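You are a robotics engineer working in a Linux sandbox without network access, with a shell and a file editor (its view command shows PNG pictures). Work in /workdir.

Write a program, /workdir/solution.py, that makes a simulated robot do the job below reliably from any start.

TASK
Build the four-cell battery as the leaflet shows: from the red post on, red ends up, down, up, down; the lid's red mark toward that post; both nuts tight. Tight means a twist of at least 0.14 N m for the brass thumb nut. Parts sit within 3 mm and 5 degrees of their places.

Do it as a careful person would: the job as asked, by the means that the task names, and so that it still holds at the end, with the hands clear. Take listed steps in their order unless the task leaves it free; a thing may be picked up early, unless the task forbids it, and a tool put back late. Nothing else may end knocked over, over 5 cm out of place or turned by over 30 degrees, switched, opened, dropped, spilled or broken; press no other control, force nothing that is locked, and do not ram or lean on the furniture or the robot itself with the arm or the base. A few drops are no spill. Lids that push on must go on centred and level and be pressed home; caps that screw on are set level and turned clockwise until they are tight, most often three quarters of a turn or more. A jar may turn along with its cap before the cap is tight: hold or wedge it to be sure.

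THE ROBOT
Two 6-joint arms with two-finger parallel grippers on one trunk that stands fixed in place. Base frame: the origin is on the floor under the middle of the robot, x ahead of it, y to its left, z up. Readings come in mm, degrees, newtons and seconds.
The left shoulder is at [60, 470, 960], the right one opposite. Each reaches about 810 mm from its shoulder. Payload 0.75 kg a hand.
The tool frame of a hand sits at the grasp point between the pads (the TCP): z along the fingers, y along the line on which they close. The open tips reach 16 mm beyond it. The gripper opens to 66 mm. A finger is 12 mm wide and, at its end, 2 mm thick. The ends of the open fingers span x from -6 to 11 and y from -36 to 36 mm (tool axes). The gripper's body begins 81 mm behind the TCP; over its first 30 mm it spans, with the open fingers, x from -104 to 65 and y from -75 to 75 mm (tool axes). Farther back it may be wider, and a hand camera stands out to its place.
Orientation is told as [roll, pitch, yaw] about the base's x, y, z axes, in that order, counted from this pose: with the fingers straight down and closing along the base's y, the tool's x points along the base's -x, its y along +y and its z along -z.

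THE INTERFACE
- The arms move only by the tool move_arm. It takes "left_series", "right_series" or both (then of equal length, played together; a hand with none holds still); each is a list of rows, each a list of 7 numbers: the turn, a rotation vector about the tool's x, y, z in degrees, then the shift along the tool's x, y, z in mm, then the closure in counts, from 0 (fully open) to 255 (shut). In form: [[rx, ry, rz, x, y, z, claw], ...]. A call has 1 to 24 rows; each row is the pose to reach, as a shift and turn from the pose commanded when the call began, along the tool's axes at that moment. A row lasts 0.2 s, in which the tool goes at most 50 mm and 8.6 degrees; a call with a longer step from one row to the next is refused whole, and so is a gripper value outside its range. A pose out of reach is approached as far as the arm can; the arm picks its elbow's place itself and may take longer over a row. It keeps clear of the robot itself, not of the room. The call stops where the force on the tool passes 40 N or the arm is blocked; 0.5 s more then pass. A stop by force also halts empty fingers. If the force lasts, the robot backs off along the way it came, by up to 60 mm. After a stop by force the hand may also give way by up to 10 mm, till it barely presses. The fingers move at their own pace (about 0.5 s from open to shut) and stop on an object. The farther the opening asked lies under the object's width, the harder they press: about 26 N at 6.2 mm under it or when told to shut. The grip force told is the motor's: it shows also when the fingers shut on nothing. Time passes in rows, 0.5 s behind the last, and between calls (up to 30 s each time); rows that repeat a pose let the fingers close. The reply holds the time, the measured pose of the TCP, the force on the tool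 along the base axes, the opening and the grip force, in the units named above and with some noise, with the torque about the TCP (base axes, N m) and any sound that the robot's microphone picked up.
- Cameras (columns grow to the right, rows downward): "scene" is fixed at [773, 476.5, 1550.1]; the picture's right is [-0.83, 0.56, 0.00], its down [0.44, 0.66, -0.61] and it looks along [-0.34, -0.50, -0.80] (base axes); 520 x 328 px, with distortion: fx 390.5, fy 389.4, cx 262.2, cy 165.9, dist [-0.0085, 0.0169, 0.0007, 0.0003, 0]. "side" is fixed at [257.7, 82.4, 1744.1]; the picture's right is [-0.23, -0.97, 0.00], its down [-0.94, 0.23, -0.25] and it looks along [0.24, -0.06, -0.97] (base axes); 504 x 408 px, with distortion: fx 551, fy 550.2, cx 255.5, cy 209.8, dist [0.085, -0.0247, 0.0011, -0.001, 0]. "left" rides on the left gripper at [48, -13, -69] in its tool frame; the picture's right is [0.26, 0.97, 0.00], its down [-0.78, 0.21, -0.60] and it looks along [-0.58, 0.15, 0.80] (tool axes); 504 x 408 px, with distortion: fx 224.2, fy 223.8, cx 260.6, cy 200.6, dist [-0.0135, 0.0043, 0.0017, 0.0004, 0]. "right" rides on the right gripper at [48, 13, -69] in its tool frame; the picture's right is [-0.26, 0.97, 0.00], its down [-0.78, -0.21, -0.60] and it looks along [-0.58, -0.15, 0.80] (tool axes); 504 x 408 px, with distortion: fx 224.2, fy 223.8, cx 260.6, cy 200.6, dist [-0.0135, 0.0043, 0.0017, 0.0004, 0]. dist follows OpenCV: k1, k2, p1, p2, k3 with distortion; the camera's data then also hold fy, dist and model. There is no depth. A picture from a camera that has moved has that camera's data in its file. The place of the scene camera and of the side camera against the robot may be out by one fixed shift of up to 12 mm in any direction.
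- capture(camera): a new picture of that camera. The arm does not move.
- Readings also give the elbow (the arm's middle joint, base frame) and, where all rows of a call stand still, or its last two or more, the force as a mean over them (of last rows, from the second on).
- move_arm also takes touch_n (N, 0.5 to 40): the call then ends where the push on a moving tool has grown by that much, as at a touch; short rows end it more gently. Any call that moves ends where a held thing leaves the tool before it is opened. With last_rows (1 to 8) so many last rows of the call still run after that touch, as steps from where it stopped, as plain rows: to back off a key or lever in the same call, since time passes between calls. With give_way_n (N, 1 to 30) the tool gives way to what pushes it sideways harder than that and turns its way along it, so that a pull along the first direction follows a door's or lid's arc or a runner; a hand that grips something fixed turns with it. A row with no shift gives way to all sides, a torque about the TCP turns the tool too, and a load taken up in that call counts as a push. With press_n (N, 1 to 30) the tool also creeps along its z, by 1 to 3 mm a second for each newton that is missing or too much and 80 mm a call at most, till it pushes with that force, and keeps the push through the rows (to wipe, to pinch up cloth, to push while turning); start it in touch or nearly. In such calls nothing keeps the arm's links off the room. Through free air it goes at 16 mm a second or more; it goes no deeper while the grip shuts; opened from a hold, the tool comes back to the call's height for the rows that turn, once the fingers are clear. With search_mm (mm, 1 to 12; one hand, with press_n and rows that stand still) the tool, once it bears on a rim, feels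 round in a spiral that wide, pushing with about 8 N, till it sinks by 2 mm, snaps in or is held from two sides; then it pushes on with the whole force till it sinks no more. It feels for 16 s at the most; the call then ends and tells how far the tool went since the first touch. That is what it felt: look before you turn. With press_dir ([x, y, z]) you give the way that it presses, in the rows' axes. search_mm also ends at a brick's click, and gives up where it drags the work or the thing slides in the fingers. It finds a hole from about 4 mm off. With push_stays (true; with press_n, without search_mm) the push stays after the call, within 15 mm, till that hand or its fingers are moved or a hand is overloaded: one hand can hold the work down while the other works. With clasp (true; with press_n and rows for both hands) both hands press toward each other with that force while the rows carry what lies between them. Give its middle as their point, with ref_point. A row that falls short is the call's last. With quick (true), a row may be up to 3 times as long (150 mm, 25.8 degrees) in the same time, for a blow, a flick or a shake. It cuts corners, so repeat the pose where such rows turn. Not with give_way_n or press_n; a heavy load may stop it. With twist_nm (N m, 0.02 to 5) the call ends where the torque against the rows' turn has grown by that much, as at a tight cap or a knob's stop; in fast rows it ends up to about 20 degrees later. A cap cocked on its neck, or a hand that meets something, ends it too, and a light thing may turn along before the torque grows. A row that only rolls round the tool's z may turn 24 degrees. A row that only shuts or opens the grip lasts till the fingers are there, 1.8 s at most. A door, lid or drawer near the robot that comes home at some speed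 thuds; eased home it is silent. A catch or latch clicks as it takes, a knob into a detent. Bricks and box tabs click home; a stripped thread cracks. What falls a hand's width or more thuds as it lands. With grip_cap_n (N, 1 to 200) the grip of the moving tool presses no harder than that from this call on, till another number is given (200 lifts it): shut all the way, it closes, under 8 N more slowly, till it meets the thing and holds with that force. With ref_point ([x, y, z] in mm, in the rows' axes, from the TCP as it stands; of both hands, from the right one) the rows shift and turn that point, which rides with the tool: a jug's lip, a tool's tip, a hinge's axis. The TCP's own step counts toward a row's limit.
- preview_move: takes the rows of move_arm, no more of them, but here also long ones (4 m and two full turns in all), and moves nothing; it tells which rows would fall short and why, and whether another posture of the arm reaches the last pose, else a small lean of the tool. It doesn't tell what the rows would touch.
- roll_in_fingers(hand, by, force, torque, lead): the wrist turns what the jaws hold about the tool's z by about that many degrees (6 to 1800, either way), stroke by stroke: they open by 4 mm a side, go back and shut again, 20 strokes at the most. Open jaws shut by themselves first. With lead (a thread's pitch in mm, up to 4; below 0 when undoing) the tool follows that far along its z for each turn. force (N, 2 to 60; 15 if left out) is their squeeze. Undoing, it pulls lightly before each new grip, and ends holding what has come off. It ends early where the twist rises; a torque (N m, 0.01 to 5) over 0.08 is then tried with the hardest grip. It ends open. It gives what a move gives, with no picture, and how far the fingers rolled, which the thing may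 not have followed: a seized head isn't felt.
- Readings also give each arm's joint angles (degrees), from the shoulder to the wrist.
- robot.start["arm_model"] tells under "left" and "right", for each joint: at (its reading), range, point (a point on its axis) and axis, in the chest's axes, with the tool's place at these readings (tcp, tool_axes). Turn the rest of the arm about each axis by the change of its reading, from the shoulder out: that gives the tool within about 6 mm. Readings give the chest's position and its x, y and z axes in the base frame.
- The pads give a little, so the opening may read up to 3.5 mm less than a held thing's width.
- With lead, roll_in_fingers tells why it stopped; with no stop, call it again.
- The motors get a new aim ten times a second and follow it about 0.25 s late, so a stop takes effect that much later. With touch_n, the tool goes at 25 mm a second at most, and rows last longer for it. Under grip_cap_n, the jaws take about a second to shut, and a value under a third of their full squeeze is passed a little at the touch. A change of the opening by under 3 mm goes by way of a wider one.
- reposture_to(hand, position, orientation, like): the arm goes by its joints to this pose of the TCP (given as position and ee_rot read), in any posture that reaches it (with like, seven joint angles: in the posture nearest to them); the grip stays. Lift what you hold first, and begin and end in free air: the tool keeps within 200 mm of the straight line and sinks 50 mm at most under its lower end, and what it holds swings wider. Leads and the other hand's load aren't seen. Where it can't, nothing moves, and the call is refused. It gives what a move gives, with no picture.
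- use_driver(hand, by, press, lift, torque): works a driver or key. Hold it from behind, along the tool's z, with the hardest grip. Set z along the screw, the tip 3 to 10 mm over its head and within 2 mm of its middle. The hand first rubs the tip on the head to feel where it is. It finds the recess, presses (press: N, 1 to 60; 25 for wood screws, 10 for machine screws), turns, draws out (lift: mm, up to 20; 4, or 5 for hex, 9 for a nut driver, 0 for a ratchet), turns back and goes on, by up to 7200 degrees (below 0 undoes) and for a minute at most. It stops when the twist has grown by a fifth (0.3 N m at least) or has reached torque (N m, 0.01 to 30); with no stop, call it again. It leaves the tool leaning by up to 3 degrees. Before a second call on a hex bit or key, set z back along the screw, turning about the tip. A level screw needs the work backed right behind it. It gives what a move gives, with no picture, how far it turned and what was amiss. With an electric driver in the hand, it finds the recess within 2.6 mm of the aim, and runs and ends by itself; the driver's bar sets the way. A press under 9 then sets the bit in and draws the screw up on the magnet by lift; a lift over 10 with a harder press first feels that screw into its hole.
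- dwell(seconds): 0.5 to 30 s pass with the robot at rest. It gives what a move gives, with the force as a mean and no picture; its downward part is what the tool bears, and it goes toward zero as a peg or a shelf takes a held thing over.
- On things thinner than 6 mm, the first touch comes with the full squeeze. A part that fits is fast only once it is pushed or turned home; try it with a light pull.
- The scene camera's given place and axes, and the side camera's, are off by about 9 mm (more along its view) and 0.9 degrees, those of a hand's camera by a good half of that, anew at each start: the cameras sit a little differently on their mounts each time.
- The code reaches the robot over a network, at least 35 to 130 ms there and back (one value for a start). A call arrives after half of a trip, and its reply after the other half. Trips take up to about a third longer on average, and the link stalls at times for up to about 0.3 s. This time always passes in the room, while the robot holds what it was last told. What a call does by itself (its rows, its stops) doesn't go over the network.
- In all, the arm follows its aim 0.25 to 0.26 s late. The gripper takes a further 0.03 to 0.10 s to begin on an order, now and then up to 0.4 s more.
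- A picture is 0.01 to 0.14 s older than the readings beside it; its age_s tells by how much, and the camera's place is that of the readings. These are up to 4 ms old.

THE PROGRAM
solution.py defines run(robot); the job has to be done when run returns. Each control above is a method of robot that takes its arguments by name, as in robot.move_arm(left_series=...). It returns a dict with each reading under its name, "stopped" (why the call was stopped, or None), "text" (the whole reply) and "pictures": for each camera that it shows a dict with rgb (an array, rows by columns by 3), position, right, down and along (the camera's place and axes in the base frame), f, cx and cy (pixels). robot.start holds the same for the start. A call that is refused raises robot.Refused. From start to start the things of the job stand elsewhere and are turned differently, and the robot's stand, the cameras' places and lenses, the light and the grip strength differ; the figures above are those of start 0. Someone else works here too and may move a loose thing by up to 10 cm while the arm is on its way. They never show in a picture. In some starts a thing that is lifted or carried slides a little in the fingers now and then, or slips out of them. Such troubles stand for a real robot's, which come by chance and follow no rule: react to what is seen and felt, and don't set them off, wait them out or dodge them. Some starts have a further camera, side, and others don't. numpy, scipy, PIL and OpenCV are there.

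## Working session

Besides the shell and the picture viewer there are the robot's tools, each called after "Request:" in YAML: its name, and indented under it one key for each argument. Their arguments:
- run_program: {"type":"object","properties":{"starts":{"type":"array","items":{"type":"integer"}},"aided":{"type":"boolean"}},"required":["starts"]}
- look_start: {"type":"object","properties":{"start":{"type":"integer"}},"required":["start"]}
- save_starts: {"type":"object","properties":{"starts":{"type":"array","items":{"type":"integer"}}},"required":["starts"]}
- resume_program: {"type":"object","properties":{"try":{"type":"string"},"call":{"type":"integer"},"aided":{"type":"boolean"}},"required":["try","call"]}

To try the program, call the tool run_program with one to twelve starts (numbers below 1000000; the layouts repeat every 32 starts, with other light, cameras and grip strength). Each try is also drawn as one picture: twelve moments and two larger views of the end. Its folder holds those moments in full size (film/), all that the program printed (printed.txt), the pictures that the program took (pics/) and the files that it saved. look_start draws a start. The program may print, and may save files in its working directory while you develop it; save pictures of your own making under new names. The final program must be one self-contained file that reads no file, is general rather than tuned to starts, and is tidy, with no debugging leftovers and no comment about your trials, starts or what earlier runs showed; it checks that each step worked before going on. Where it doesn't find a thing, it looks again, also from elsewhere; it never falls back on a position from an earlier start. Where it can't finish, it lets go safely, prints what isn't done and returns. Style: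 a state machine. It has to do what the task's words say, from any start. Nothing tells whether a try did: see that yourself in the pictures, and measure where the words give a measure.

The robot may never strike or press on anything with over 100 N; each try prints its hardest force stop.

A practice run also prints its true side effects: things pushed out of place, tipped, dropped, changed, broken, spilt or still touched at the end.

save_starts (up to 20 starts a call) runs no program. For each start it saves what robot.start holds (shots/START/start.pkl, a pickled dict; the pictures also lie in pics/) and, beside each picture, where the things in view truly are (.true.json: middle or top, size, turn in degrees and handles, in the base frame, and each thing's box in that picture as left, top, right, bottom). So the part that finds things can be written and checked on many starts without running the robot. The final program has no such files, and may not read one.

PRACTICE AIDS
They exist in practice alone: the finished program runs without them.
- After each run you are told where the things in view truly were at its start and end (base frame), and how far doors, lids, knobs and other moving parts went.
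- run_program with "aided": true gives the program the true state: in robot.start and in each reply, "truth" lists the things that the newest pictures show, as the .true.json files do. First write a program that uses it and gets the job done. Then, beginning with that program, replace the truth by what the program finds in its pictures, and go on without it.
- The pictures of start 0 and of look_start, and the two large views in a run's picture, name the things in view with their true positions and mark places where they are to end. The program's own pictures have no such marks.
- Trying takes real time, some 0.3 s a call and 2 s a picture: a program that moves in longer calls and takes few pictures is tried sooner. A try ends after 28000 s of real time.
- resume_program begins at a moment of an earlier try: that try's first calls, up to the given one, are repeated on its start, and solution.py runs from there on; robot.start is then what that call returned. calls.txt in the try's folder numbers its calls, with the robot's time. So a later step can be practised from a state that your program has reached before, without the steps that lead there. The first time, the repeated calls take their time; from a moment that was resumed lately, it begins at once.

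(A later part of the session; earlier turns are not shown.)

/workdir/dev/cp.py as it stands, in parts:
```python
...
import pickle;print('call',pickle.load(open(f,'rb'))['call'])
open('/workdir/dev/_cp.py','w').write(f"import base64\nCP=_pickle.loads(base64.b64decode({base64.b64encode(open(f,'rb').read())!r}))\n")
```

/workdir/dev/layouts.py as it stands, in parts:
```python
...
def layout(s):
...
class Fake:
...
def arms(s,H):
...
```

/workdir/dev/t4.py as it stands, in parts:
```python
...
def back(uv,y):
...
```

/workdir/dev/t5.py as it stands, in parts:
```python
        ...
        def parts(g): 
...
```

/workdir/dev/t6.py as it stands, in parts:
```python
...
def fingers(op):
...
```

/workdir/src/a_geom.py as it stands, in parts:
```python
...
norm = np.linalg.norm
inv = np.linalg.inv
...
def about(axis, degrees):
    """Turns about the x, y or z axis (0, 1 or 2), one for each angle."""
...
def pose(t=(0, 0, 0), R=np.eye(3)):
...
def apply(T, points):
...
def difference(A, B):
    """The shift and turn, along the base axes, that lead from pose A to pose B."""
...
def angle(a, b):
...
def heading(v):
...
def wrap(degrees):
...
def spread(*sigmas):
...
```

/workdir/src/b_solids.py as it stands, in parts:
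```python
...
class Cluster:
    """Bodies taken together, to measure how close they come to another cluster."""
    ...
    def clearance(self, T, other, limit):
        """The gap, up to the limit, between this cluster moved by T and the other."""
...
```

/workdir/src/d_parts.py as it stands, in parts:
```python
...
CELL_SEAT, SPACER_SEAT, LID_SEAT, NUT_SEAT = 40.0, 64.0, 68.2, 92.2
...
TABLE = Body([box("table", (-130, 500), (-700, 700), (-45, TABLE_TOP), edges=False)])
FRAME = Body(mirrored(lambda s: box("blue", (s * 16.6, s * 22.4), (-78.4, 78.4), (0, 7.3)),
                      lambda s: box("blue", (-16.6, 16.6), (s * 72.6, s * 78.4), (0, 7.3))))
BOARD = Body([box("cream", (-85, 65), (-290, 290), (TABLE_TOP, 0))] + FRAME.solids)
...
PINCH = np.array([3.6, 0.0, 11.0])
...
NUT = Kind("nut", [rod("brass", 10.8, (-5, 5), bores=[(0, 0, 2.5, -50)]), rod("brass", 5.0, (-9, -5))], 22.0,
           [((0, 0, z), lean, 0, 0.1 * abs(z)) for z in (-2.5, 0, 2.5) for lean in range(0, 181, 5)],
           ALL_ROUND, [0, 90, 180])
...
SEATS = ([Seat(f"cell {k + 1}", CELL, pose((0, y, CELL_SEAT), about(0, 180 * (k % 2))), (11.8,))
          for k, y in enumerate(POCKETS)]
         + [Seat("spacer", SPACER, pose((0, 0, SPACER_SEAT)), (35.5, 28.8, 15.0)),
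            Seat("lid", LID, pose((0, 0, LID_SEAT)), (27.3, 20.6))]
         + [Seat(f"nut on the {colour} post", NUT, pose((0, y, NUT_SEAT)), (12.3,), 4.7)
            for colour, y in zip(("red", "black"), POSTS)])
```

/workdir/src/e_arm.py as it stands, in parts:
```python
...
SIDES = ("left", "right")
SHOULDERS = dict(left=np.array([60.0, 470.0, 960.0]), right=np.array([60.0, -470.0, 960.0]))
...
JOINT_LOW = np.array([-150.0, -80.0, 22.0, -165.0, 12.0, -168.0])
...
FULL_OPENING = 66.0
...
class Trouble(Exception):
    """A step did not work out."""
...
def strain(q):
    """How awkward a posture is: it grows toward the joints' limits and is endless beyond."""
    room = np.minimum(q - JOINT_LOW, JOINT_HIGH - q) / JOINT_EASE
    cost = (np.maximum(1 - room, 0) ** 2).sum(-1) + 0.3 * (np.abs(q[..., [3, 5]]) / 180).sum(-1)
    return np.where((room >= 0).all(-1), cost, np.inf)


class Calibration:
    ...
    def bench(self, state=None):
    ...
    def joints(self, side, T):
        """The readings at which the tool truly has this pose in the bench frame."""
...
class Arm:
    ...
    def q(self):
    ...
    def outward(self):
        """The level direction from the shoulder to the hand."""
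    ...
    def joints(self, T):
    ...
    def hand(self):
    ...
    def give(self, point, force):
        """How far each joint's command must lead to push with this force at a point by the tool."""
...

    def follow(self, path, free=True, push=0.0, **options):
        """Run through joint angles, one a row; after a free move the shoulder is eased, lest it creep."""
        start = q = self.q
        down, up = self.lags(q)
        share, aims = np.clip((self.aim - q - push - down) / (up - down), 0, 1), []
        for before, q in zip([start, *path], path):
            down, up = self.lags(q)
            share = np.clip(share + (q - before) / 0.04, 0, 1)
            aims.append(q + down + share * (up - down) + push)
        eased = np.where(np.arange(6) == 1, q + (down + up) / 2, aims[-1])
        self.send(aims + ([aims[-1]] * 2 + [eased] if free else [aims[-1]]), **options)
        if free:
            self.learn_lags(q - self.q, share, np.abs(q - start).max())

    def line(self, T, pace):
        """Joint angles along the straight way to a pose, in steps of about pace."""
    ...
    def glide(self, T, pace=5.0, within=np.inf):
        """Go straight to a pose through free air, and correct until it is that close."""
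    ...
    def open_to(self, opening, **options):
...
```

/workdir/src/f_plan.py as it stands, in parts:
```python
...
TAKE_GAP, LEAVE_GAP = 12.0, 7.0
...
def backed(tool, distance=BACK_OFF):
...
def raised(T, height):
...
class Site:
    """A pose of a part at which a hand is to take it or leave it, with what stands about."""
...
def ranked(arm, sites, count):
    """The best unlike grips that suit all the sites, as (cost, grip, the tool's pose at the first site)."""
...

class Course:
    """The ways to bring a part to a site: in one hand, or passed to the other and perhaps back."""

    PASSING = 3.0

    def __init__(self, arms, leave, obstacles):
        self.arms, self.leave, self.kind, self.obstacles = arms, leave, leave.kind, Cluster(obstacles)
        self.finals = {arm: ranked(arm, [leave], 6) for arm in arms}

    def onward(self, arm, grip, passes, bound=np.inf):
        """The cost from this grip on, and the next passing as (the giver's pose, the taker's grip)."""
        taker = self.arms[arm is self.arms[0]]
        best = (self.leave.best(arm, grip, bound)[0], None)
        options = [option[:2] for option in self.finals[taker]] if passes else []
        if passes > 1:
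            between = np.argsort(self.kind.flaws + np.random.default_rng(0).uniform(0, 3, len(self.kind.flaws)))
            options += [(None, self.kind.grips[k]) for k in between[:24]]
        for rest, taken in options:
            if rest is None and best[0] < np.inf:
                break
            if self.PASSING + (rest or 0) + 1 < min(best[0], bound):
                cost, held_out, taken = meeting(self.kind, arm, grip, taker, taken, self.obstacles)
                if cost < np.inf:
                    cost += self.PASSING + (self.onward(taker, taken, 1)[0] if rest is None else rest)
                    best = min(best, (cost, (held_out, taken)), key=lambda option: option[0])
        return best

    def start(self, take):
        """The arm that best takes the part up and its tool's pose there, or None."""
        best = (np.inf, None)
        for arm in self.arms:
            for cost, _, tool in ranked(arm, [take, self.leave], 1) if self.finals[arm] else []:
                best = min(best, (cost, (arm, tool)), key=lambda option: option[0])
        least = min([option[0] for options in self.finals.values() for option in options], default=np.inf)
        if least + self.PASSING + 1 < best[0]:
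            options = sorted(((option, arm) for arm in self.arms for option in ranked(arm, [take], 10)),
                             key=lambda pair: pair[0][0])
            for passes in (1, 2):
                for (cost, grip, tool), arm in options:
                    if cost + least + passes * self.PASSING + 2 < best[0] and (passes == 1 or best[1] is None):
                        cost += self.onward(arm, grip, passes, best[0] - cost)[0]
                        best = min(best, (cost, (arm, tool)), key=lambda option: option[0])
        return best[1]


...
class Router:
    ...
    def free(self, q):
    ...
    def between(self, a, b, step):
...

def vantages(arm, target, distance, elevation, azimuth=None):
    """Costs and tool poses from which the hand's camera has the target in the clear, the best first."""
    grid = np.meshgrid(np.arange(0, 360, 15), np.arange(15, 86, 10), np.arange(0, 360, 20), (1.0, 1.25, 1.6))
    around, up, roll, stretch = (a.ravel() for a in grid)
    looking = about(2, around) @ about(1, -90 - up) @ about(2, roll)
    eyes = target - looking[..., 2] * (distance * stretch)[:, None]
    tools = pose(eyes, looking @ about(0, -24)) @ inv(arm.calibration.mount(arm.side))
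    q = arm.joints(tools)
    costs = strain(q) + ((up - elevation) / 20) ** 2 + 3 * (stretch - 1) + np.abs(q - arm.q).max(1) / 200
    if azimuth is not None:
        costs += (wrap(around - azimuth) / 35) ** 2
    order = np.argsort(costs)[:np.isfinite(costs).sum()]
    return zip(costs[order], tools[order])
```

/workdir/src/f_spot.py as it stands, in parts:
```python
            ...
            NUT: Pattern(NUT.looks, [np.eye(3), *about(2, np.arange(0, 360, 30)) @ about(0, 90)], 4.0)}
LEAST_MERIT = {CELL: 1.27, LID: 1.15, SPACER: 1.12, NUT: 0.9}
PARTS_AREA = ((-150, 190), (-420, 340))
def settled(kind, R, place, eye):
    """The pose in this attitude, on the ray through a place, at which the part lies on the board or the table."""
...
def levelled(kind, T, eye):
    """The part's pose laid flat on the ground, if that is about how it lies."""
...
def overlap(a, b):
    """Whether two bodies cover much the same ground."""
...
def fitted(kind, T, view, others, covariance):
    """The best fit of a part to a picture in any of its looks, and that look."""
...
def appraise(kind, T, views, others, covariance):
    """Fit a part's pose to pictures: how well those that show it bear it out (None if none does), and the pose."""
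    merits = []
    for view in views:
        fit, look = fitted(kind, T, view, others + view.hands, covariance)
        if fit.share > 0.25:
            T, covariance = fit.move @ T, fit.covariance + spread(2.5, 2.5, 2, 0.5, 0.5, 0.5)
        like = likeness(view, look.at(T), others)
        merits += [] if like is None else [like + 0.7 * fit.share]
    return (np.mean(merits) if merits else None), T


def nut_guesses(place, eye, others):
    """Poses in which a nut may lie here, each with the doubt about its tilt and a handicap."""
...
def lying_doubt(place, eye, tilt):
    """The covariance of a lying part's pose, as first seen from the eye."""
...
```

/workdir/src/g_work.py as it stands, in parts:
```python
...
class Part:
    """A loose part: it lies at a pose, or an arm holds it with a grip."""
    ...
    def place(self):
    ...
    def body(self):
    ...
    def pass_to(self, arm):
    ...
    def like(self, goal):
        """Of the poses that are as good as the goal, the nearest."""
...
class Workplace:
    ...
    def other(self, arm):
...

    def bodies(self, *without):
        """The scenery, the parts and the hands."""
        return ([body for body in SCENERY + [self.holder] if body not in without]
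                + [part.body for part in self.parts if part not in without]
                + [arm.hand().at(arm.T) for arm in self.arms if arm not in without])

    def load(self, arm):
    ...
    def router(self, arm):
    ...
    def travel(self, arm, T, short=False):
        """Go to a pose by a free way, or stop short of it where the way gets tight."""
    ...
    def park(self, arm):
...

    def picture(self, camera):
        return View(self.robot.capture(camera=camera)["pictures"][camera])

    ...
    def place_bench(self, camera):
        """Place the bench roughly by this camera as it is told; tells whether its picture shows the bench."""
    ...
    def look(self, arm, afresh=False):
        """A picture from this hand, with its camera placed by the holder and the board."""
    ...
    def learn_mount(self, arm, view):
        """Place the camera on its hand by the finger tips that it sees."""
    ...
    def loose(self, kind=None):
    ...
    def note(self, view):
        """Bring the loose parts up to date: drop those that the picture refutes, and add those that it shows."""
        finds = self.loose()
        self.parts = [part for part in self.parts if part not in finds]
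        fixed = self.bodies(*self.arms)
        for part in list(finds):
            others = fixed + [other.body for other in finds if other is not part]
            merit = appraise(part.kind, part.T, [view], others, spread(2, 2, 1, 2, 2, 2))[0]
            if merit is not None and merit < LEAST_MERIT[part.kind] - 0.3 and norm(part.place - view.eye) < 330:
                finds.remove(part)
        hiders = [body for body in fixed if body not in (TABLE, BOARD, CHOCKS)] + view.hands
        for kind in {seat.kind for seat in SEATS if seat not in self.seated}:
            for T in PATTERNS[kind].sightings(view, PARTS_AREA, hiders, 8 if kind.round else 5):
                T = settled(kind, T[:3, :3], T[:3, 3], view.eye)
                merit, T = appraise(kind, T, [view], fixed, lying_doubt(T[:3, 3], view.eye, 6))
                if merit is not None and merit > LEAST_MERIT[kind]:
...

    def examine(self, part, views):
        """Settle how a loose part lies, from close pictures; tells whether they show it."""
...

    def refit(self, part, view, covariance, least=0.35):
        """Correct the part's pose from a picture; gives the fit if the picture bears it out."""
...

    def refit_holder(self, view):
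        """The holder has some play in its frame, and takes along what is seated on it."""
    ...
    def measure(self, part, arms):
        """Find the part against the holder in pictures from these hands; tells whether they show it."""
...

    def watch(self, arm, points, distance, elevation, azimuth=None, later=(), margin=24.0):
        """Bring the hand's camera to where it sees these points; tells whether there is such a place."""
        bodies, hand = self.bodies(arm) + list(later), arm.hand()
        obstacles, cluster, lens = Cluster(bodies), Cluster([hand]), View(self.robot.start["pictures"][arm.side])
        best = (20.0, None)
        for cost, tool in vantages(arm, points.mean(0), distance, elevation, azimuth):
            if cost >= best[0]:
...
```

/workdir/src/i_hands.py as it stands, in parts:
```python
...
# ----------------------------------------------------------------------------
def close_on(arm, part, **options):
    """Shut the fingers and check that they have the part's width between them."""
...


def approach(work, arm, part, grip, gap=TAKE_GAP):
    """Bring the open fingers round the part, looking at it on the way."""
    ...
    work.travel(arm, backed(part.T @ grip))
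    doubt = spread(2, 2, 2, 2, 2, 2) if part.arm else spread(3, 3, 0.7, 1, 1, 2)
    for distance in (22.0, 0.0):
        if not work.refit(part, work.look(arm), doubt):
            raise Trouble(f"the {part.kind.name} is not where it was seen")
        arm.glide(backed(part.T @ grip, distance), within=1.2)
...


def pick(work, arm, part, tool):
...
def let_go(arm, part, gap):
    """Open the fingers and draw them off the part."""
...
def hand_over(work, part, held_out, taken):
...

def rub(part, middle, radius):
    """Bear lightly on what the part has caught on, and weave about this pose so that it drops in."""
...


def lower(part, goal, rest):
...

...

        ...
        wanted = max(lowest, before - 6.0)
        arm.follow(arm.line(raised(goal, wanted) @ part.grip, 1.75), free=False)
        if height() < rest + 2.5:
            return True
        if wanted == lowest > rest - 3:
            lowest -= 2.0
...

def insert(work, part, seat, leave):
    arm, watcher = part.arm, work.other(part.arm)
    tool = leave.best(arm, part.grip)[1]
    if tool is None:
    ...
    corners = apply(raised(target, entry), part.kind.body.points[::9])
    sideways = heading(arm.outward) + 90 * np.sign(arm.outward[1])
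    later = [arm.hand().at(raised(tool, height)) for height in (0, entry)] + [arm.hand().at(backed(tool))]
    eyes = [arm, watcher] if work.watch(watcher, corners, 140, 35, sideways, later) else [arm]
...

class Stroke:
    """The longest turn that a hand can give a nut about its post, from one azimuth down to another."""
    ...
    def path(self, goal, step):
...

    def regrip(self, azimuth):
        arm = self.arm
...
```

```bash
cd /workdir; python3 - <<'E'
import sys;sys.path.insert(0,'dev');from ed import *
sub('e_arm.py','''    """How awkward a posture is: it grows toward the joints' limits and is endless beyond."""''',
'''    """How awkward a posture is: it grows toward the joints' limits and a straight elbow, and is endless beyond."""''')
sub('e_arm.py','''    return np.where((room >= 0).all(-1), cost, np.inf)''','''    cost += 1.8 * np.maximum(1 - (q[..., 2] - JOINT_LOW[2]) / 42, 0) ** 2
    return np.where((room >= 0).all(-1), cost, np.inf)''')
sub('e_arm.py','''    def follow(self, path, free=True, push=0.0, **options):
        """Run through joint angles, one a row; after a free move the shoulder is eased, lest it creep."""''','''    def follow(self, path, free=True, push=0.0, sinking=False, **options):
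        """Run through joint angles, one a row.

        After a free move the shoulder is eased, lest it creep; in a sinking move it is never driven to lift.
        """''')
sub('e_arm.py','''            aims.append(q + down''','''            share[1] = 1.0 if sinking else share[1]
            aims.append(q + down''')
sub('f_spot.py','SPACER: 1.12','SPACER: 1.15')
sub('g_work.py','''            merit = appraise(part.kind, part.T, [view], others, spread(2, 2, 1, 2, 2, 2))[0]
            if merit is not None and merit < LEAST_MERIT[part.kind] - 0.3 and''','''            merit = appraise(part.kind, part.T, [view], others, spread(4, 4, 3, 4, 4, 4))[0]
            if merit is not None and merit < LEAST_MERIT[part.kind] - 0.45 and''')
# ---- planner: resting places
sub('f_plan.py','''    """The ways to bring a part to a site: in one hand, or passed to the other and perhaps back."""''',
'''    """The ways to bring a part to a site: in one hand, passed to the other and perhaps back, or laid down between."""''')
sub('f_plan.py','''        self.arms, self.leave, self.kind, self.obstacles = arms, leave, leave.kind, Cluster(obstacles)
''','''        self.arms, self.leave, self.kind = arms, leave, leave.kind
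        self.bodies, self.obstacles, self.random = obstacles, Cluster(obstacles), np.random.default_rng()
''')
sub('f_plan.py','np.random.default_rng(0).uniform(0, 3','self.random.uniform(0, 3')
sub('f_plan.py','''    def start(self, take):
''','''    def resting(self, arm, grip):
        """Where best to lay the part down from this grip, to take it anew: (cost, the tool's pose)."""
        kind, best = self.kind, (np.inf, None)
        spots = resting_spots(kind, self.bodies)
        strains = np.array([strain(arm.joints(T @ kind.turns[::4 if kind.round else 1] @ grip)).min() for T in spots])
        tried = 0
        for k in np.argsort(strains + self.random.uniform(0, 2, len(spots)))[:np.isfinite(strains).sum()]:
            site = Site(kind, spots[k], self.bodies, TAKE_GAP, 25, 0.3)
            cost, tool = site.best(arm, grip, 6.0)
            if tool is not None:
                tried += 1
                cost += min([20.0] + [option[0] for taker in self.arms for option in ranked(taker, [site, self.leave], 1)])
                best = min(best, (cost, tool), key=lambda option: option[0])
            if best[0] < 3 + tried / 3 or tried > 30:
                break
        return best

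    def start(self, take):
''')
sub('f_plan.py','''                        best = min(best, (cost, (arm, tool)), key=lambda option: option[0])
        return best[1]
''','''                        best = min(best, (cost, (arm, tool)), key=lambda option: option[0])
            for (cost, grip, tool), arm in options[:6] if best[1] is None else []:
                if best[0] > 20:
                    best = min(best, (cost + self.resting(arm, grip)[0], (arm, tool)), key=lambda option: option[0])
        return best[1]
''')
sub('f_plan.py','''class Course:''','''def resting_spots(kind, obstacles):
    """Poses in which a part would lie flat and free, on the board or on the table before it."""
    things, spots = Cluster([body for body in obstacles if body not in (TABLE, BOARD)] + [FRAME]), []
    for x, y, tilt in itertools.product((-107, -62, -25, 20), range(-245, 246, 35), kind.tilts):
        low, high = (-125, -89) if x < -85 else (-82, 62)
        for yaw in range(0, 360, 360 if kind.round and tilt != 90 else 30):
            T = settled(kind, about(2, yaw) @ about(0, tilt), np.array([x, y, 0.0]), np.array([x, y, 500.0]))
            points = apply(T, kind.body.points)
            if low < points[:, 0].min() and points[:, 0].max() < high and np.abs(points[:, 1]).max() < 288:
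                spots += [T] if kind.cluster.clearance(T, things, 18) >= 18 else []
    return spots


class Course:''')
# ---- hands
sub('i_hands.py','spread(3, 3, 0.7, 1, 1, 2)','spread(3, 3, 1.3, 1.5, 1.5, 2)')
sub('i_hands.py','''def rub(''','''def lay_down(work, part, tool):
    """Lay the held part on the ground, where it comes to lie with the tool at this pose."""
    arm, spot = part.arm, tool @ inv(part.grip)
    work.park(work.other(arm))
    work.travel(arm, raised(tool, 25))
    work.measure(part, [arm])
    arm.glide(raised(spot, 6) @ part.grip, 4.0, within=2.0)
    for _ in range(4):
        if part.place[2] > spot[2, 3] + 0.5:
            arm.follow(arm.line(raised(spot, -1.5) @ part.grip, 1.75), free=False, sinking=True)
    let_go(arm, part, TAKE_GAP)


def rub(''')
sub('i_hands.py','''1.75), free=False)
        if height() < rest + 2.5:
            return True
''','''1.75), free=False, sinking=True)
        if height() < rest + 2.5 or before - 1.5 < height() < 6:
            return True
''')
sub('i_hands.py','''def insert(work, part, seat, leave):
''','''def insert(work, part, seat, leave):
    """Set the held part into its seat; gives the arms whose cameras see it there."""
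''')
between('i_hands.py','    def regrip(',None,'''    def regrip(self, **options):
        """Open, go back to the beginning of the stroke, and shut again."""
        arm = self.arm
        arm.open_to(NUT.width + self.GAP)
        arm.follow(arm.joints(self.path(self.high, 7.0)))
        if norm(difference(arm.T, self.tool(self.high))[:3]) > 1.6:
            arm.glide(self.tool(self.high), within=1.5)
        arm.open_to(0, **options)
        if not -3.5 < arm.opening - NUT.width < 1.5:
            raise Trouble(f"the fingers closed to {arm.opening} mm, not on the nut")

    def turn(self, degrees, step, **options):
        """Turn clockwise, within the stroke; gives how far, and whether the twist has stopped the hand."""
        arm, start = self.arm, self.azimuth()
        level = (arm.T @ inv(self.grip))[2, 3] - self.place[2]
        try:
            arm.follow(arm.joints(raised(self.path(max(self.low, start - degrees), step), level)), free=False,
                       push=arm.give(self.place, -1.2 * Z), **options)
        except Trouble:
            if "torque" not in (arm.readings["stopped"] or ""):
                raise
        return start - self.azimuth(), bool(arm.readings["stopped"])

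    def run_down(self, degrees):
        """Spin the nut down by about so much; tells whether it has come to bear."""
        while degrees > 0:
            self.regrip()
            turned, stopped = self.turn(self.LONGEST, 7.0, twist_nm=BEARING_TWIST)
            if stopped:
                return True
            if turned < 10:
                raise Trouble("the hand does not turn")
            degrees -= turned
            self.place[2] = max(self.place[2] - NUT_PITCH * turned / 360, NUT_SEAT)
        return False

    def tighten(self):
        """Twist the nut by turns until the pads slip and to test it; tells whether it has stood two tests running."""
        passed = 0
        for _ in range(8):
            self.regrip(grip_cap_n=NUT_SQUEEZE)
            self.turn(35, 3.5)
            self.regrip()
            turned, stopped = self.turn(40, 3.5, twist_nm=TEST_TWIST)
            passed = passed + 1 if stopped and turned < 24 else 0
            if passed == 2:
                return True
        return False


''')
sub('i_hands.py','''class Stroke:''','''NUT_PITCH, NUT_SQUEEZE, BEARING_TWIST, TEST_TWIST = 0.8, 27.0, 0.12, 0.17


class Stroke:''')
E
cat > src/j_job.py <<'E'
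# ----------------------------------------------------------------------------
# The job: each state does a step, checks it, and names the state that follows.
# ----------------------------------------------------------------------------
ZONES = [((-125, 60), (80, 300)), ((-125, 60), (-300, -80)), ((-125, -20), (-110, 110)), ((0, 150), (-350, -200)),
         ((30, 60), (-130, 130)), ((-125, -10), (-350, -170)), ((-125, -10), (150, 320))]


def patch(x, y, z=5.0):
    return np.array([(a, b, z) for a in np.linspace(*x, 4) for b in np.linspace(*y, 5)])


class Job:
    TROUBLES_A_SEAT = 10

    def __init__(self, robot):
        self.work = Workplace(robot)
        self.bench_found, self.calibrated, self.tight = False, set(), set()
        self.part = self.course = None
        self.troubles = self.passings = self.jams = self.detours = 0
        self.asides = itertools.cycle((0, 50, -50, 25, -25, 90, -90))

    def run(self):
        state = self.find_bench
        while state:
            try:
                state = state()
            except (Trouble, self.work.robot.Refused, np.linalg.LinAlgError) as trouble:
                print(f"{state.__name__}: {trouble}")
                self.troubles += 1
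                if state == self.give_up:
                    state = self.finish
                else:
                    state = self.recover if self.troubles <= self.TROUBLES_A_SEAT else self.give_up

    @property
    def seat(self):
        """The first seat that is still empty."""
        return next((seat for seat in SEATS if seat not in self.work.seated), None)

    def all_found(self):
        wanted = [seat.kind for seat in SEATS]
        return all(sum(part.kind is kind for part in self.work.parts) >= wanted.count(kind) for kind in wanted)

    def sitting(self, part, seat, rest):
        """Whether the part lies this high over its seat, as it should."""
        miss = difference(part.like(self.work.holder.T @ raised(seat.T, rest)), part.T)
        return norm(miss[:3]) < 2.5 and norm(miss[3:]) < (6 if part.kind is NUT else 4)

    def find_bench(self):
        work = self.work
        fixed = [camera for camera in ("scene", "side") if camera in work.robot.start["pictures"]]
        self.bench_found = any(work.place_bench(camera) for camera in fixed)
        for arm in work.arms:
            work.park(arm, 45 * (self.troubles % 3))
        self.bench_found = self.bench_found or any(work.place_bench(camera) for camera in fixed + list(SIDES))
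        if not self.bench_found:
            raise Trouble("the cell holder is not to be seen")
        return self.calibrate

    def calibrate(self):
        work, holder = self.work, patch((-22, 22), (-78, 78))
        for arm in [arm for arm in work.arms if arm not in self.calibrated]:
            azimuth = work.bearing(arm, np.zeros(3)) + next(self.asides) if self.troubles else None
            work.watch(arm, holder, 250, 60, azimuth, margin=60.0)
            view = work.look(arm, afresh=True)
            if view.share < 0.4:
                self.bench_found = bool(self.calibrated)
                raise Trouble(f"the {arm.side} hand does not see the holder")
            work.learn_mount(arm, view)
            arm.open_to(30)
            work.learn_mount(arm, work.look(arm))
            for aside in (-35, 35):
                work.watch(arm, holder, 165, 48, work.bearing(arm, np.zeros(3)) + aside)
                work.learn_mount(arm, work.look(arm))
                arm.open_to(FULL_OPENING)
            work.park(arm)
            self.calibrated.add(arm)
        return self.survey

    def survey(self):
        """Look over the bench, zone by zone, until every part is accounted for."""
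        work, aside = self.work, next(self.asides)
        for count, zone in enumerate(ZONES):
            if count >= 2 and self.all_found():
                break
            points = patch(*zone)
            arm = work.nearest(points.mean(0) + (0, aside / 50, 0))[0]
            work.park(work.other(arm))
            arm.open_to(FULL_OPENING)
            if work.watch(arm, points, 195, 55, work.bearing(arm, points.mean(0)) + aside):
                work.note(work.look(arm))
        if not work.loose(self.seat.kind):
            raise Trouble(f"no loose {self.seat.kind.name} is to be seen")
        return self.inspect

    def inspect(self):
        """Look closely at the part that is next."""
        work, seat, aside, views = self.work, self.seat, next(self.asides) if self.troubles else 0, []
        if not work.loose(seat.kind):
            return self.survey
        part = min(work.loose(seat.kind), key=lambda part: norm(part.place - seat.T[:3, 3]))
        points, small = apply(part.T, part.kind.body.points[::7]), part.kind is NUT
        for arm, side in itertools.product(work.nearest(part.place), (-40, 40) if small else (0,)):
            if len(views) < 1 + small:
                work.park(work.other(arm))
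                arm.open_to(FULL_OPENING)
                azimuth = work.bearing(arm, part.place) + side + aside
                if work.watch(arm, points, 120 if small else 160, 45 if small else 55, azimuth):
                    views.append(work.look(arm))
                    work.note(views[-1])
        self.part = work.near(part)
        if not (views and work.examine(self.part, views)):
            work.parts.remove(self.part)
            raise Trouble(f"the {part.kind.name} is not where it was seen")
        return self.take

    def take(self):
        work, seat, part = self.work, self.seat, self.part
        about_it = work.bodies(part, *work.arms)
        leave = Site(part.kind, work.holder.T @ seat.T, about_it, LEAVE_GAP, seat.catches[0] + 12, 1.0)
        self.course, self.passings, self.jams = Course(work.arms, leave, about_it), 0, 0
        start = self.course.start(Site(part.kind, part.T, about_it, TAKE_GAP, 25, 0.3))
        if start is None:
            raise Trouble(f"no hand can take the {part.kind.name} as it lies")
        work.park(work.other(start[0]))
        pick(work, start[0], part, start[1])
        return self.carry

    def carry(self):
        """Pass the part from hand to hand until it is held so that it can go in."""
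        cost, passing = self.course.onward(self.part.arm, self.part.grip, 2)
        if cost == np.inf or self.jams >= 2 or (passing and self.passings >= 4):
            return self.regrasp
        if passing:
            self.passings += 1
            hand_over(self.work, self.part, *passing)
            return self.carry
        return self.set_in

    def regrasp(self):
        tool = self.course.resting(self.part.arm, self.part.grip)[1]
        if tool is None:
            raise Trouble(f"there is no place to lay the {self.part.kind.name} down")
        lay_down(self.work, self.part, tool)
        self.detours += 1
        return self.inspect if self.detours < 6 else self.give_up

    def set_in(self):
        work, seat, part = self.work, self.seat, self.part
        self.jams += 1
        eyes = insert(work, part, seat, self.course.leave)
        let_go(part.arm, part, LEAVE_GAP)
        part.T = part.like(work.holder.T @ raised(seat.T, seat.rest))
        if work.measure(part, eyes) and self.sitting(part, seat, seat.rest):
            return self.book
        raise Trouble(f"the {seat.name} is not seen to sit right")

    def book(self):
        """The part is in its seat."""
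        seat = self.seat
        self.part.T = self.part.like(self.work.holder.T @ raised(seat.T, seat.rest))
        self.work.seated[seat] = self.part
        self.part, self.troubles, self.detours = None, 0, 0
        return self.proceed

    def proceed(self):
        slack = [seat for seat in self.work.seated if seat.kind is NUT and seat not in self.tight]
        if slack:
            self.screwing = slack[0]
            return self.screw_down
        return self.inspect if self.seat else self.review

    def screw_down(self):
        """Run a nut down its post and tighten it; the first nut is tried again after the second."""
        work, seat = self.work, self.screwing
        nut = work.seated[seat]
        stroke = Stroke(work.arms, nut.place.copy(), work.bodies(nut, *work.arms))
        arm, goal = stroke.arm, work.holder.T @ seat.T
        work.park(work.other(arm))
        for _ in range(6):
            height = nut.place[2] - goal[2, 3]
            nut.T = pose(nut.place, about(2, stroke.high))
            approach(work, arm, nut, stroke.grip, stroke.GAP)
            stroke.place = nut.place.copy()
            tight = (height < 0.5 and seat in self.borne or stroke.run_down(1300)) and stroke.tighten()
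            arm.open_to(NUT.width + stroke.GAP, grip_cap_n=200)
            nut.T = pose(stroke.place)
            let_go(arm, nut, stroke.GAP)
            work.measure(nut, [arm])
            if tight and self.sitting(nut, seat, 0.0):
                return self.proceed
        raise Trouble(f"the {seat.name} does not tighten")
E
echo
```

```text
(no output)
```

```bash
cd /workdir; python3 - <<'E'
import sys;sys.path.insert(0,'dev');from ed import *
sub('g_work.py','''    def bodies(self''','''    def shoulder(self, arm):
        return apply(inv(self.calibration.bench()), SHOULDERS[arm.side])

    def nearest(self, place):
        return sorted(self.arms, key=lambda arm: norm(self.shoulder(arm) - place))

    def bodies(self''')
between('g_work.py','    def examine(','    def refit(','''    def successor(self, part):
        """The loose part that has taken this one's place in the list, or else this one, put back."""
        for other in self.loose(part.kind):
            if overlap(part.body, other.body):
                return other
        self.parts.append(part)
        return part

    def examine(self, part, views, seat):
        """Settle how a loose part lies, on the ground or over its seat; tells whether the pictures show it."""
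        kind, others, best = part.kind, self.bodies(part, *self.arms), (LEAST_MERIT[part.kind] - 0.15, None)
        guesses = [(part.T, 5, 0.0)]
        if overlap(part.body, FRAME):
            guesses += [(part.like(self.holder.T @ raised(seat.T, h)), 3, 0.0) for h in (0, seat.rest, *seat.catches)]
        elif kind is NUT:
            guesses = nut_guesses(part.place, views[0].eye, others)
        for T, tilt, handicap in guesses:
            merit, T = appraise(kind, T, views, others, lying_doubt(T[:3, 3], views[0].eye, tilt))
            if merit is not None and merit - handicap > best[0]:
                best = (merit - handicap, levelled(kind, T, views[-1].eye))
        if best[1] is not None:
            part.T = best[1]
        return best[1] is not None

    def refind(self, part):
        """Find a part that may have slid or swung in the fingers."""
        arm, view, others = part.arm, self.look(part.arm), self.bodies(part)
        pinch, closing, best = apply(arm.T, PINCH), arm.T[:3, 1], (12, part.T)
        for swung in (0, 12, -12, 25, -25, 45, -45):
            T = turn(swung * closing, pinch) @ part.T
            fit = fitted(part.kind, T, view, others, spread(4, 4, 4, 5, 5, 5))[0]
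            if fit.share > 0.35 and fit.count * fit.share > best[0]:
                best = (fit.count * fit.share, fit.move @ T)
        part.T = best[1]

''')
sub('g_work.py','''    def watch(self, arm, points, distance, elevation, azimuth=None, later=(), margin=24.0):
        """Bring the hand's camera to where it sees these points; tells whether there is such a place."""
''','''    def watch(self, arm, points, distance, elevation, aside=0.0, later=(), margin=24.0):
        """Bring the hand's camera to where it sees these points; tells whether there is such a place.

        The wish is to look from the shoulder's direction, turned aside by so many degrees.
        """
        azimuth = heading(self.shoulder(arm) - points.mean(0)) + aside
''')
sub('g_work.py','''    def picture(self''','''    def withdraw(self, arm):
        """Get the hand out of a tight place, straight back if it is empty and straight up if not."""
        if not self.load(arm):
            arm.open_to(min(arm.opening + 10, FULL_OPENING) if arm.claw == 255 else FULL_OPENING * (1 - arm.claw / 255))
        for _ in range(5):
            if not self.router(arm).free(arm.q):
                arm.follow(arm.line(raised(arm.T, 20) if self.load(arm) else raised(backed(arm.T, 20), 6), 4.0))

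    def picture(self''')
sub('f_plan.py','elevation, azimuth=None):','elevation, azimuth):')
sub('f_plan.py','''    if azimuth is not None:
        costs += (wrap(around - azimuth) / 35) ** 2
''','''    costs += (wrap(around - azimuth) / 45) ** 2
''')
sub('i_hands.py','''    sideways = heading(arm.outward) + 90 * np.sign(arm.outward[1])
''','''    sideways = heading(arm.outward) + 90 * np.sign(arm.outward[1]) - heading(work.shoulder(watcher))
''')
sub('i_hands.py','''def close_on(arm, part, **options):''','''def close_on(arm, part):''')
sub('i_hands.py','''    arm.open_to(0, **options)
    if not -3.5 < arm.opening - part.kind.width < 1.5:
        found = arm.opening
        arm.open_to(part.kind.width + TAKE_GAP)
        arm.glide(backed(arm.T))
        raise Trouble(f"the fingers closed to {found} mm, not on the {part.kind.name}")
''','''    arm.open_to(0, grip_cap_n=200)
    if not holding(arm, part.kind):
        raise Trouble(f"the fingers closed to {arm.opening} mm, not on the {part.kind.name}")
''')
sub('i_hands.py','''def close_on(''','''def holding(arm, kind):
    return -3.5 < arm.opening - kind.width < 1.5


def close_on(''')
sub('i_hands.py','def regrip(self, **options):','def regrip(self):')
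sub('i_hands.py','''        arm.open_to(0, **options)
        if not -3.5 < arm.opening - NUT.width < 1.5:''','''        arm.open_to(0, grip_cap_n=NUT_SQUEEZE)
        if not holding(arm, NUT):''')
sub('i_hands.py','self.regrip(grip_cap_n=NUT_SQUEEZE)','self.regrip()')
between('i_hands.py','    def run_down(','    def tighten','''    def run_down(self, most):
        """Spin the nut down by about so much at the most; gives how far, and whether it has come to bear."""
        total, stopped = 0.0, False
        while total < most and not stopped:
            self.regrip()
            turned, stopped = self.turn(self.LONGEST, 7.0, twist_nm=BEARING_TWIST)
            if turned < 10 and not stopped:
                raise Trouble("the hand does not turn")
            total += turned
            self.place[2] = max(self.place[2] - NUT_PITCH * turned / 360, NUT_SEAT)
        return total, stopped

''')
E
cat > src/j_job.py <<'E'
# ----------------------------------------------------------------------------
# The job: each state does a step, checks it, and names the state that follows.
# ----------------------------------------------------------------------------
ZONES = [((-125, 60), (80, 300)), ((-125, 60), (-300, -80)), ((-125, -20), (-110, 110)), ((0, 150), (-350, -200)),
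         ((30, 60), (-130, 130)), ((-125, -10), (-350, -170)), ((-125, -10), (150, 320))]
ASIDES = (0, 50, -50, 25, -25, 90, -90)


def patch(x, y, z=5.0):
    return np.array([(a, b, z) for a in np.linspace(*x, 4) for b in np.linspace(*y, 5)])


class Job:
    MOST_TROUBLES, MOST_REGRASPS, MOST_SCREWINGS = 12, 6, 9

    def __init__(self, robot):
        self.work = Workplace(robot)
        self.calibrated, self.tight, self.faults = set(), set(), None
        self.part = self.course = self.screwing = None
        self.troubles = self.surveys = self.passings = self.jams = self.regrasps = self.screwings = 0

    def run(self):
        state = self.find_bench
        while state:
            try:
                state = state()
            except (Trouble, self.work.robot.Refused, np.linalg.LinAlgError) as trouble:
                print(f"{state.__name__}: {trouble}")
                self.troubles += 1
                following = self.recover if self.troubles <= self.MOST_TROUBLES else self.give_up
                state = {self.give_up: self.clear, self.clear: self.report}.get(state, following)

    @property
    def seat(self):
        """The first seat that is still empty."""
        return next((seat for seat in SEATS if seat not in self.work.seated), None)

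    @property
    def aside(self):
        """After each trouble, things are looked at from another side."""
        return ASIDES[self.troubles % len(ASIDES)]

    def all_found(self):
        wanted = [seat.kind for seat in SEATS]
        return all(sum(part.kind is kind for part in self.work.parts) >= wanted.count(kind) for kind in wanted)

    def miss(self, part, seat):
        return difference(part.like(self.work.holder.T @ seat.T), part.T)

    def sitting(self, part, seat):
        """Whether the part is in its seat; for a nut, whether it is on its post."""
        miss = self.miss(part, seat)
        if part.kind is NUT:
            return norm(miss[:2]) < 3.5 and -3 < miss[2] < 8.5 and norm(miss[3:]) < 15
        return norm(miss[:3]) < 2.5 and norm(miss[3:]) < 4

    def find_bench(self):
        """Find the bench roughly: in the fixed cameras, again with the hands out of their way, then from the hands."""
        work = self.work
        fixed = [camera for camera in ("scene", "side") if camera in work.robot.start["pictures"]]
        found = not self.troubles % 2 and any(work.place_bench(camera) for camera in fixed)
        for arm in work.arms:
            work.park(arm)
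        found = found or any(work.place_bench(camera) for camera in reversed(fixed))
        for arm in work.arms:
            if not found and work.watch(arm, patch((-90, 90), (-150, 150)), 340, 60, self.aside, margin=110.0):
                found = work.place_bench(arm.side)
                work.park(arm)
        if not found:
            raise Trouble("the cell holder is not to be seen")
        return self.calibrate

    def calibrate(self):
        """Each hand looks at the holder and at its own finger tips."""
        work, holder = self.work, patch((-22, 22), (-78, 78))
        for arm in [arm for arm in work.arms if arm not in self.calibrated]:
            arm.open_to(FULL_OPENING)
            work.watch(arm, holder, 240, 60, self.aside, margin=60.0)
            view = work.look(arm, afresh=True)
            if view.share < 0.4:
                raise Trouble(f"the {arm.side} hand does not see the holder")
            work.learn_mount(arm, view)
            for opening, aside in ((30, -35), (FULL_OPENING, 35)):
                arm.open_to(opening)
                work.watch(arm, holder, 165, 48, aside)
                view = work.look(arm)
                work.learn_mount(arm, view)
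            work.note(view)
            work.park(arm)
            self.calibrated.add(arm)
        return self.survey

    def survey(self):
        """Look over the bench, zone by zone, until every part is accounted for."""
        work, aside = self.work, ASIDES[self.surveys % len(ASIDES)]
        self.surveys += 1
        for count, points in enumerate(patch(*zone) for zone in ZONES):
            if count >= 2 and self.all_found():
                break
            arm = work.nearest(points.mean(0))[0] if abs(points[:, 1].mean()) > 50 else work.arms[self.surveys % 2]
            work.park(work.other(arm))
            arm.open_to(FULL_OPENING)
            if work.watch(arm, points, 195, 55, aside):
                work.note(work.look(arm))
        if not work.loose(self.seat.kind):
            raise Trouble(f"no loose {self.seat.kind.name} is to be seen")
        return self.inspect

    def inspect(self):
        """Look closely at the part that is next."""
        work, seat, views = self.work, self.seat, []
        part = min(work.loose(seat.kind), key=lambda part: norm(part.place - seat.T[:3, 3]))
        points, small = apply(part.T, part.kind.body.points[::7]), part.kind is NUT
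        for arm, aside in itertools.product(work.nearest(part.place), (-40, 40) if small else (0,)):
            if len(views) < 1 + small:
                work.park(work.other(arm))
                arm.open_to(FULL_OPENING)
                if work.watch(arm, points, 120 if small else 160, 45 if small else 55, aside + self.aside):
                    views.append(work.look(arm))
                    work.note(views[-1])
        self.part = part = work.successor(part)
        if not (views and work.examine(part, views, seat)):
            work.parts.remove(part)
            raise Trouble(f"the {part.kind.name} is not where it was seen")
        return self.book if self.sitting(part, seat) else self.take

    def take(self):
        work, seat, part = self.work, self.seat, self.part
        obstacles = work.bodies(part, *work.arms)
        leave = Site(part.kind, work.holder.T @ seat.T, obstacles, LEAVE_GAP, seat.catches[0] + 12, 1.0)
        self.course, self.passings, self.jams = Course(work.arms, leave, obstacles), 0, 0
        start = self.course.start(Site(part.kind, part.T, obstacles, TAKE_GAP, 25, 0.3))
        if start is None:
            raise Trouble(f"no hand can take the {part.kind.name} as it lies")
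        work.park(work.other(start[0]))
        pick(work, start[0], part, start[1])
        return self.carry

    def carry(self):
        """Pass the part from hand to hand until it is held so that it can go in."""
        cost, passing = self.course.onward(self.part.arm, self.part.grip, 2)
        if cost == np.inf or self.jams >= 2 or (passing and self.passings >= 5):
            return self.regrasp
        if passing:
            self.passings += 1
            hand_over(self.work, self.part, *passing)
            return self.carry
        return self.set_in

    def regrasp(self):
        lay_down(self.work, self.part, self.course)
        self.regrasps += 1
        return self.inspect if self.regrasps < self.MOST_REGRASPS else self.give_up

    def set_in(self):
        work, seat, part = self.work, self.seat, self.part
        self.jams += 1
        eyes = insert(work, part, seat, self.course.leave)
        let_go(part.arm, part, LEAVE_GAP)
        part.T = part.like(work.holder.T @ raised(seat.T, seat.rest))
        return self.book if work.measure(part, eyes) and self.sitting(part, seat) else self.inspect

    def book(self):
        """The part is seen in its seat."""
        seat, part = self.seat, self.part
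        part.T = part.like(self.work.holder.T @ raised(seat.T, np.clip(self.miss(part, seat)[2], 0, seat.rest)))
        self.work.seated[seat] = part
        self.troubles = self.regrasps = 0
        return self.proceed

    def proceed(self):
        self.screwing = next((seat for seat in reversed(self.work.seated)
                              if seat.kind is NUT and seat not in self.tight), None)
        if self.screwing:
            return self.screw_down if self.screwings < self.MOST_SCREWINGS else self.give_up
        if self.seat:
            return self.inspect if self.all_found() else self.survey
        return self.review

    def screw_down(self):
        """Run a nut down its post and tighten it. If it has moved, the other nut is to be tried again."""
        work, seat = self.work, self.screwing
        self.screwings += 1
        nut = work.seated[seat]
        stroke = Stroke(work.arms, nut.place.copy(), work.bodies(nut, *work.arms))
        work.park(work.other(stroke.arm))
        for _ in range(5):
            nut.T = pose(nut.place, about(2, stroke.high))
            approach(work, stroke.arm, nut, stroke.grip, stroke.GAP)
            stroke.place = nut.place.copy()
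            turned, bearing = stroke.run_down(1200)
            tight = bearing and stroke.tighten()
            nut.T = pose(stroke.place)
            let_go(stroke.arm, nut, stroke.GAP)
            if turned > 360:
                self.tight.clear()
            if not (work.measure(nut, [stroke.arm]) and self.sitting(nut, seat)):
                break
            if tight and self.miss(nut, seat)[2] < 2.0:
                self.tight.add(seat)
                return self.proceed
        raise Trouble(f"the {seat.name} is not seen to be tight")

    def review(self):
        """Look the whole pack over from both sides."""
        work, doubtful = self.work, set(SEATS)
        for arm, aside in itertools.product(work.arms, (25, -20)):
            if doubtful:
                work.park(work.other(arm))
                arm.open_to(FULL_OPENING)
                work.watch(arm, patch((-17, -17), (-70, 70), np.nan_to_num(50.0)), 170, 25,
                           aside * np.sign(SHOULDERS[arm.side][1]))
                view = work.look(arm)
                work.refit_holder(view)
                for seat in list(doubtful):
                    part = copy.copy(work.seated[seat])
                    merit, part.T = appraise(part.kind, part.T, [view], work.bodies(work.seated[seat], *work.arms),
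                                             spread(2, 2, 2, 2, 2, 2))
                    if merit is not None and merit > 0.7 * LEAST_MERIT[part.kind] and self.sitting(part, seat):
                        doubtful.remove(seat)
        self.faults = [f"the {seat.name} is not seen to sit right" for seat in SEATS if seat in doubtful]
        return self.clear

    def recover(self):
        """Get the hands free, see what they hold, and go on from there."""
        work = self.work
        for part in [part for part in work.parts if part.arm and part.arm.opening < part.kind.width - 6]:
            part.pass_to(None)
            if not overlap(part.body, FRAME):
                work.parts.remove(part)
        if self.screwing:
            del work.seated[self.screwing]
            self.screwing = None
        for arm in sorted(work.arms, key=lambda arm: len(work.load(arm))):
            work.withdraw(arm)
            if not work.load(arm):
                work.park(arm)
        if len(self.calibrated) < 2:
            return self.calibrate if self.calibrated else self.find_bench
        if self.part in work.parts and self.part.arm:
            work.refind(self.part)
            return self.carry
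        return self.proceed

    def give_up(self):
        if self.part and self.part.arm and holding(self.part.arm, self.part.kind):
            self.work.withdraw(self.part.arm)
            lay_down(self.work, self.part, self.course)
        return self.clear

    def clear(self):
        for arm in self.work.arms:
            self.work.withdraw(arm)
            self.work.park(arm)
        return self.report

    def report(self):
        faults = ([f"the {seat.name} is not in place" for seat in SEATS if seat not in self.work.seated]
                  + [f"the {seat.name} is not tight" for seat in SEATS if seat.kind is NUT and seat not in self.tight]
                  + (self.faults or []))
        print("Not done: " + "; ".join(faults) + "." if faults else "The battery is built and both nuts are tight.")


def run(robot):
    Job(robot).run()
E
python3 - <<'E'
import sys;sys.path.insert(0,'/workdir/dev');from ed import *
sub('j_job.py','np.nan_to_num(50.0)','50.0')
sub('j_job.py','set(), set(), None','set(), set(), []')
sub('j_job.py','(self.faults or [])','self.faults')
sub('i_hands.py','''def lay_down(work, part, tool):
    """Lay the held part on the ground, where it comes to lie with the tool at this pose."""
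    arm, spot = part.arm, tool @ inv(part.grip)
''','''def lay_down(work, part, course):
    """Lay the held part on a free spot from which its course is good."""
    arm, tool = part.arm, course.resting(part.arm, part.grip)[1]
    if tool is None:
        raise Trouble(f"there is no place to lay the {part.kind.name} down")
    spot = tool @ inv(part.grip)
''')
E
cat > dev/p2.py <<'E'
from layouts import *
only=os.environ.get('K')
for s in map(int,sys.argv[1:]):
    H,P=layout(s);W=Workplace(Fake(s));W.calibration.state[:3]=H;W.parts=[Part(k,T) for k,T in P];done=[];print('start',s,H[:2],end=' ')
    for seat in SEATS:
        t=time.time();kind=seat.kind
        part=min([p for p in W.parts if p.kind is kind and p not in done],key=lambda p:norm(p.place-seat.T[:3,3]));out=''
        for rg in range(0 if only and kind.name[0] not in only else 3):
            O=W.bodies(part,*W.arms)
            C=Course(W.arms,Site(kind,seat.T,O,LEAVE_GAP,seat.catches[0]+12,1.),O);r=C.start(Site(kind,part.T,O,TAKE_GAP,25,.3))
            if not r: out+='NONE';break
            arm,tool=r;grip=inv(part.T)@tool;out+=arm.side[0]+f'{angle(-tool[:3,2],Z):.0f}q{arm.joints(tool)[2]:.0f}'
            for k in range(5):
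                c,nx=C.onward(arm,grip,2)
                if not nx: break
                arm=W.other(arm);grip=nx[1];out+='>'+arm.side[0]
            if c<np.inf: T=C.leave.best(arm,grip)[1];out+=f' {c:.1f} {angle(-T[:3,2],Z):.0f}q{arm.joints(T)[2]:.0f}';break
            c,T=C.resting(arm,grip)
            if T is None: out+=' NOREST';break
            part.T=T@inv(grip);out+=f' rest{c:.0f}{part.place[:2].round()} '
        if out: print(f'| {kind.name[0]} {out} {time.time()-t:.0f}s',end=' ',flush=True)
        part.T=seat.T;done.append(part)
        if kind is NUT and out:
            try: S=Stroke(W.arms,part.place,W.bodies(part,*W.arms));print(f'S{S.arm.side[0]}{S.high-S.low}',end=' ')
            except Trouble: print('NOSTROKE',end=' ')
    print()
E
export OMP_NUM_THREADS=1; (timeout 560 python3 dev/p2.py 0 16 19 26 > /tmp/o1 2>&1 &  timeout 560 python3 dev/p2.py 10 31 25 22 > /tmp/o2 2>&1; wait); cat /tmp/o1 /tmp/o2 | cut -c1-420
```

```text
start 0 [585.  10.] | c l35q48>r 1.1 50q45 8s | c l25q65>r 4.6 40q33 14s | c l15q56>r 1.8 65q46 9s | c l0q68>r 1.3 45q48 9s | s r55q83 2.0 55q37 0s | l r35q68 rest21[ -25. -175.] r5q54>l 1.3 60q49 14s | n l35q56 0.4 35q62 3s Sl95 | n r56q101 0.3 40q64 3s Sr80 
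start 16 [535.  10.] | c l10q53>r 0.8 45q51 11s | c l35q88 1.4 55q60 10s | c l20q46 3.2 70q59 15s | c l0q83>r 0.5 35q58 16s | s r55q135 0.4 55q65 1s | l r50q73 1.3 50q50 0s | n NONE 5s Sl120 | n l10q60>r 0.3 30q66 9s Sr110 
start 19 [535.  10.] | c l10q53>r 0.8 45q51 11s | c l35q88 1.4 55q60 10s | c l20q46 3.2 70q59 14s | c l0q83>r 0.5 35q58 15s | s r50q94 0.9 50q50 1s | l r50q73 1.3 50q50 0s | n l25q72 0.3 25q64 5s Sl120 | n l70q107 0.5 70q73 5s Sr110 
start 26 [ 435. -140.] | c r20q60 3.4 70q118 21s | c l30q85 1.7 60q55 13s | c r35q38 0.3 55q108 7s | c l0q78>r 0.2 20q98 11s | s r0q118 0.2 0q77 2s | l r0q104 0.2 0q77 0s | n r5q97 0.1 5q66 10s Sr180 | n r0q123 0.1 0q87 10s Sr180 
start 10 [585.  10.] | c l35q48>r 1.1 50q45 9s | c l25q65>r 4.6 40q33 15s | c l15q56>r 1.8 65q46 9s | c l0q68>r 1.3 45q48 10s | s r55q72 2.0 55q37 0s | l r40q48 rest21[ -62. -210.] r0q66>l 1.3 60q50 14s | n l35q71 0.4 35q62 3s Sl95 | n l70q106 0.9 70q61 3s Sr80 
start 31 [ 535. -140.] | c l36q43>r 0.1 20q65 11s | c l35q53>r 0.4 60q79 13s | c l15q48>r 0.2 20q65 6s | c l10q60>r 0.2 20q70 8s | s r10q90 0.5 10q55 3s | l r20q78 0.5 20q62 0s | n l10q60>r 0.5 50q69 10s Sr120 | n r50q55 0.1 10q72 7s Sr180 
start 25 [585. -40.] | c l31q47>r 0.9 45q55 7s | c l15q48>r 1.2 35q46 9s | c l15q47>r 0.9 50q51 7s | c l5q61>r 0.8 35q51 8s | s r50q83 1.8 50q39 1s | l r50q52 2.2 50q39 0s | n l40q81 0.5 40q55 4s Sl70 | n r65q127 0.5 65q74 5s Sr100 
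start 22 [435.  10.] | c l15q59 0.6 75q97 7s | c l20q107 1.2 70q93 13s | c l30q76 1.3 60q88 12s | c l5q105>r 0.2 20q68 24s | s r20q106 0.4 20q58 3s | l r25q95 0.5 25q61 1s | n l10q75 0.2 10q71 11s Sl180 | n NONE 10s Sr175 
```

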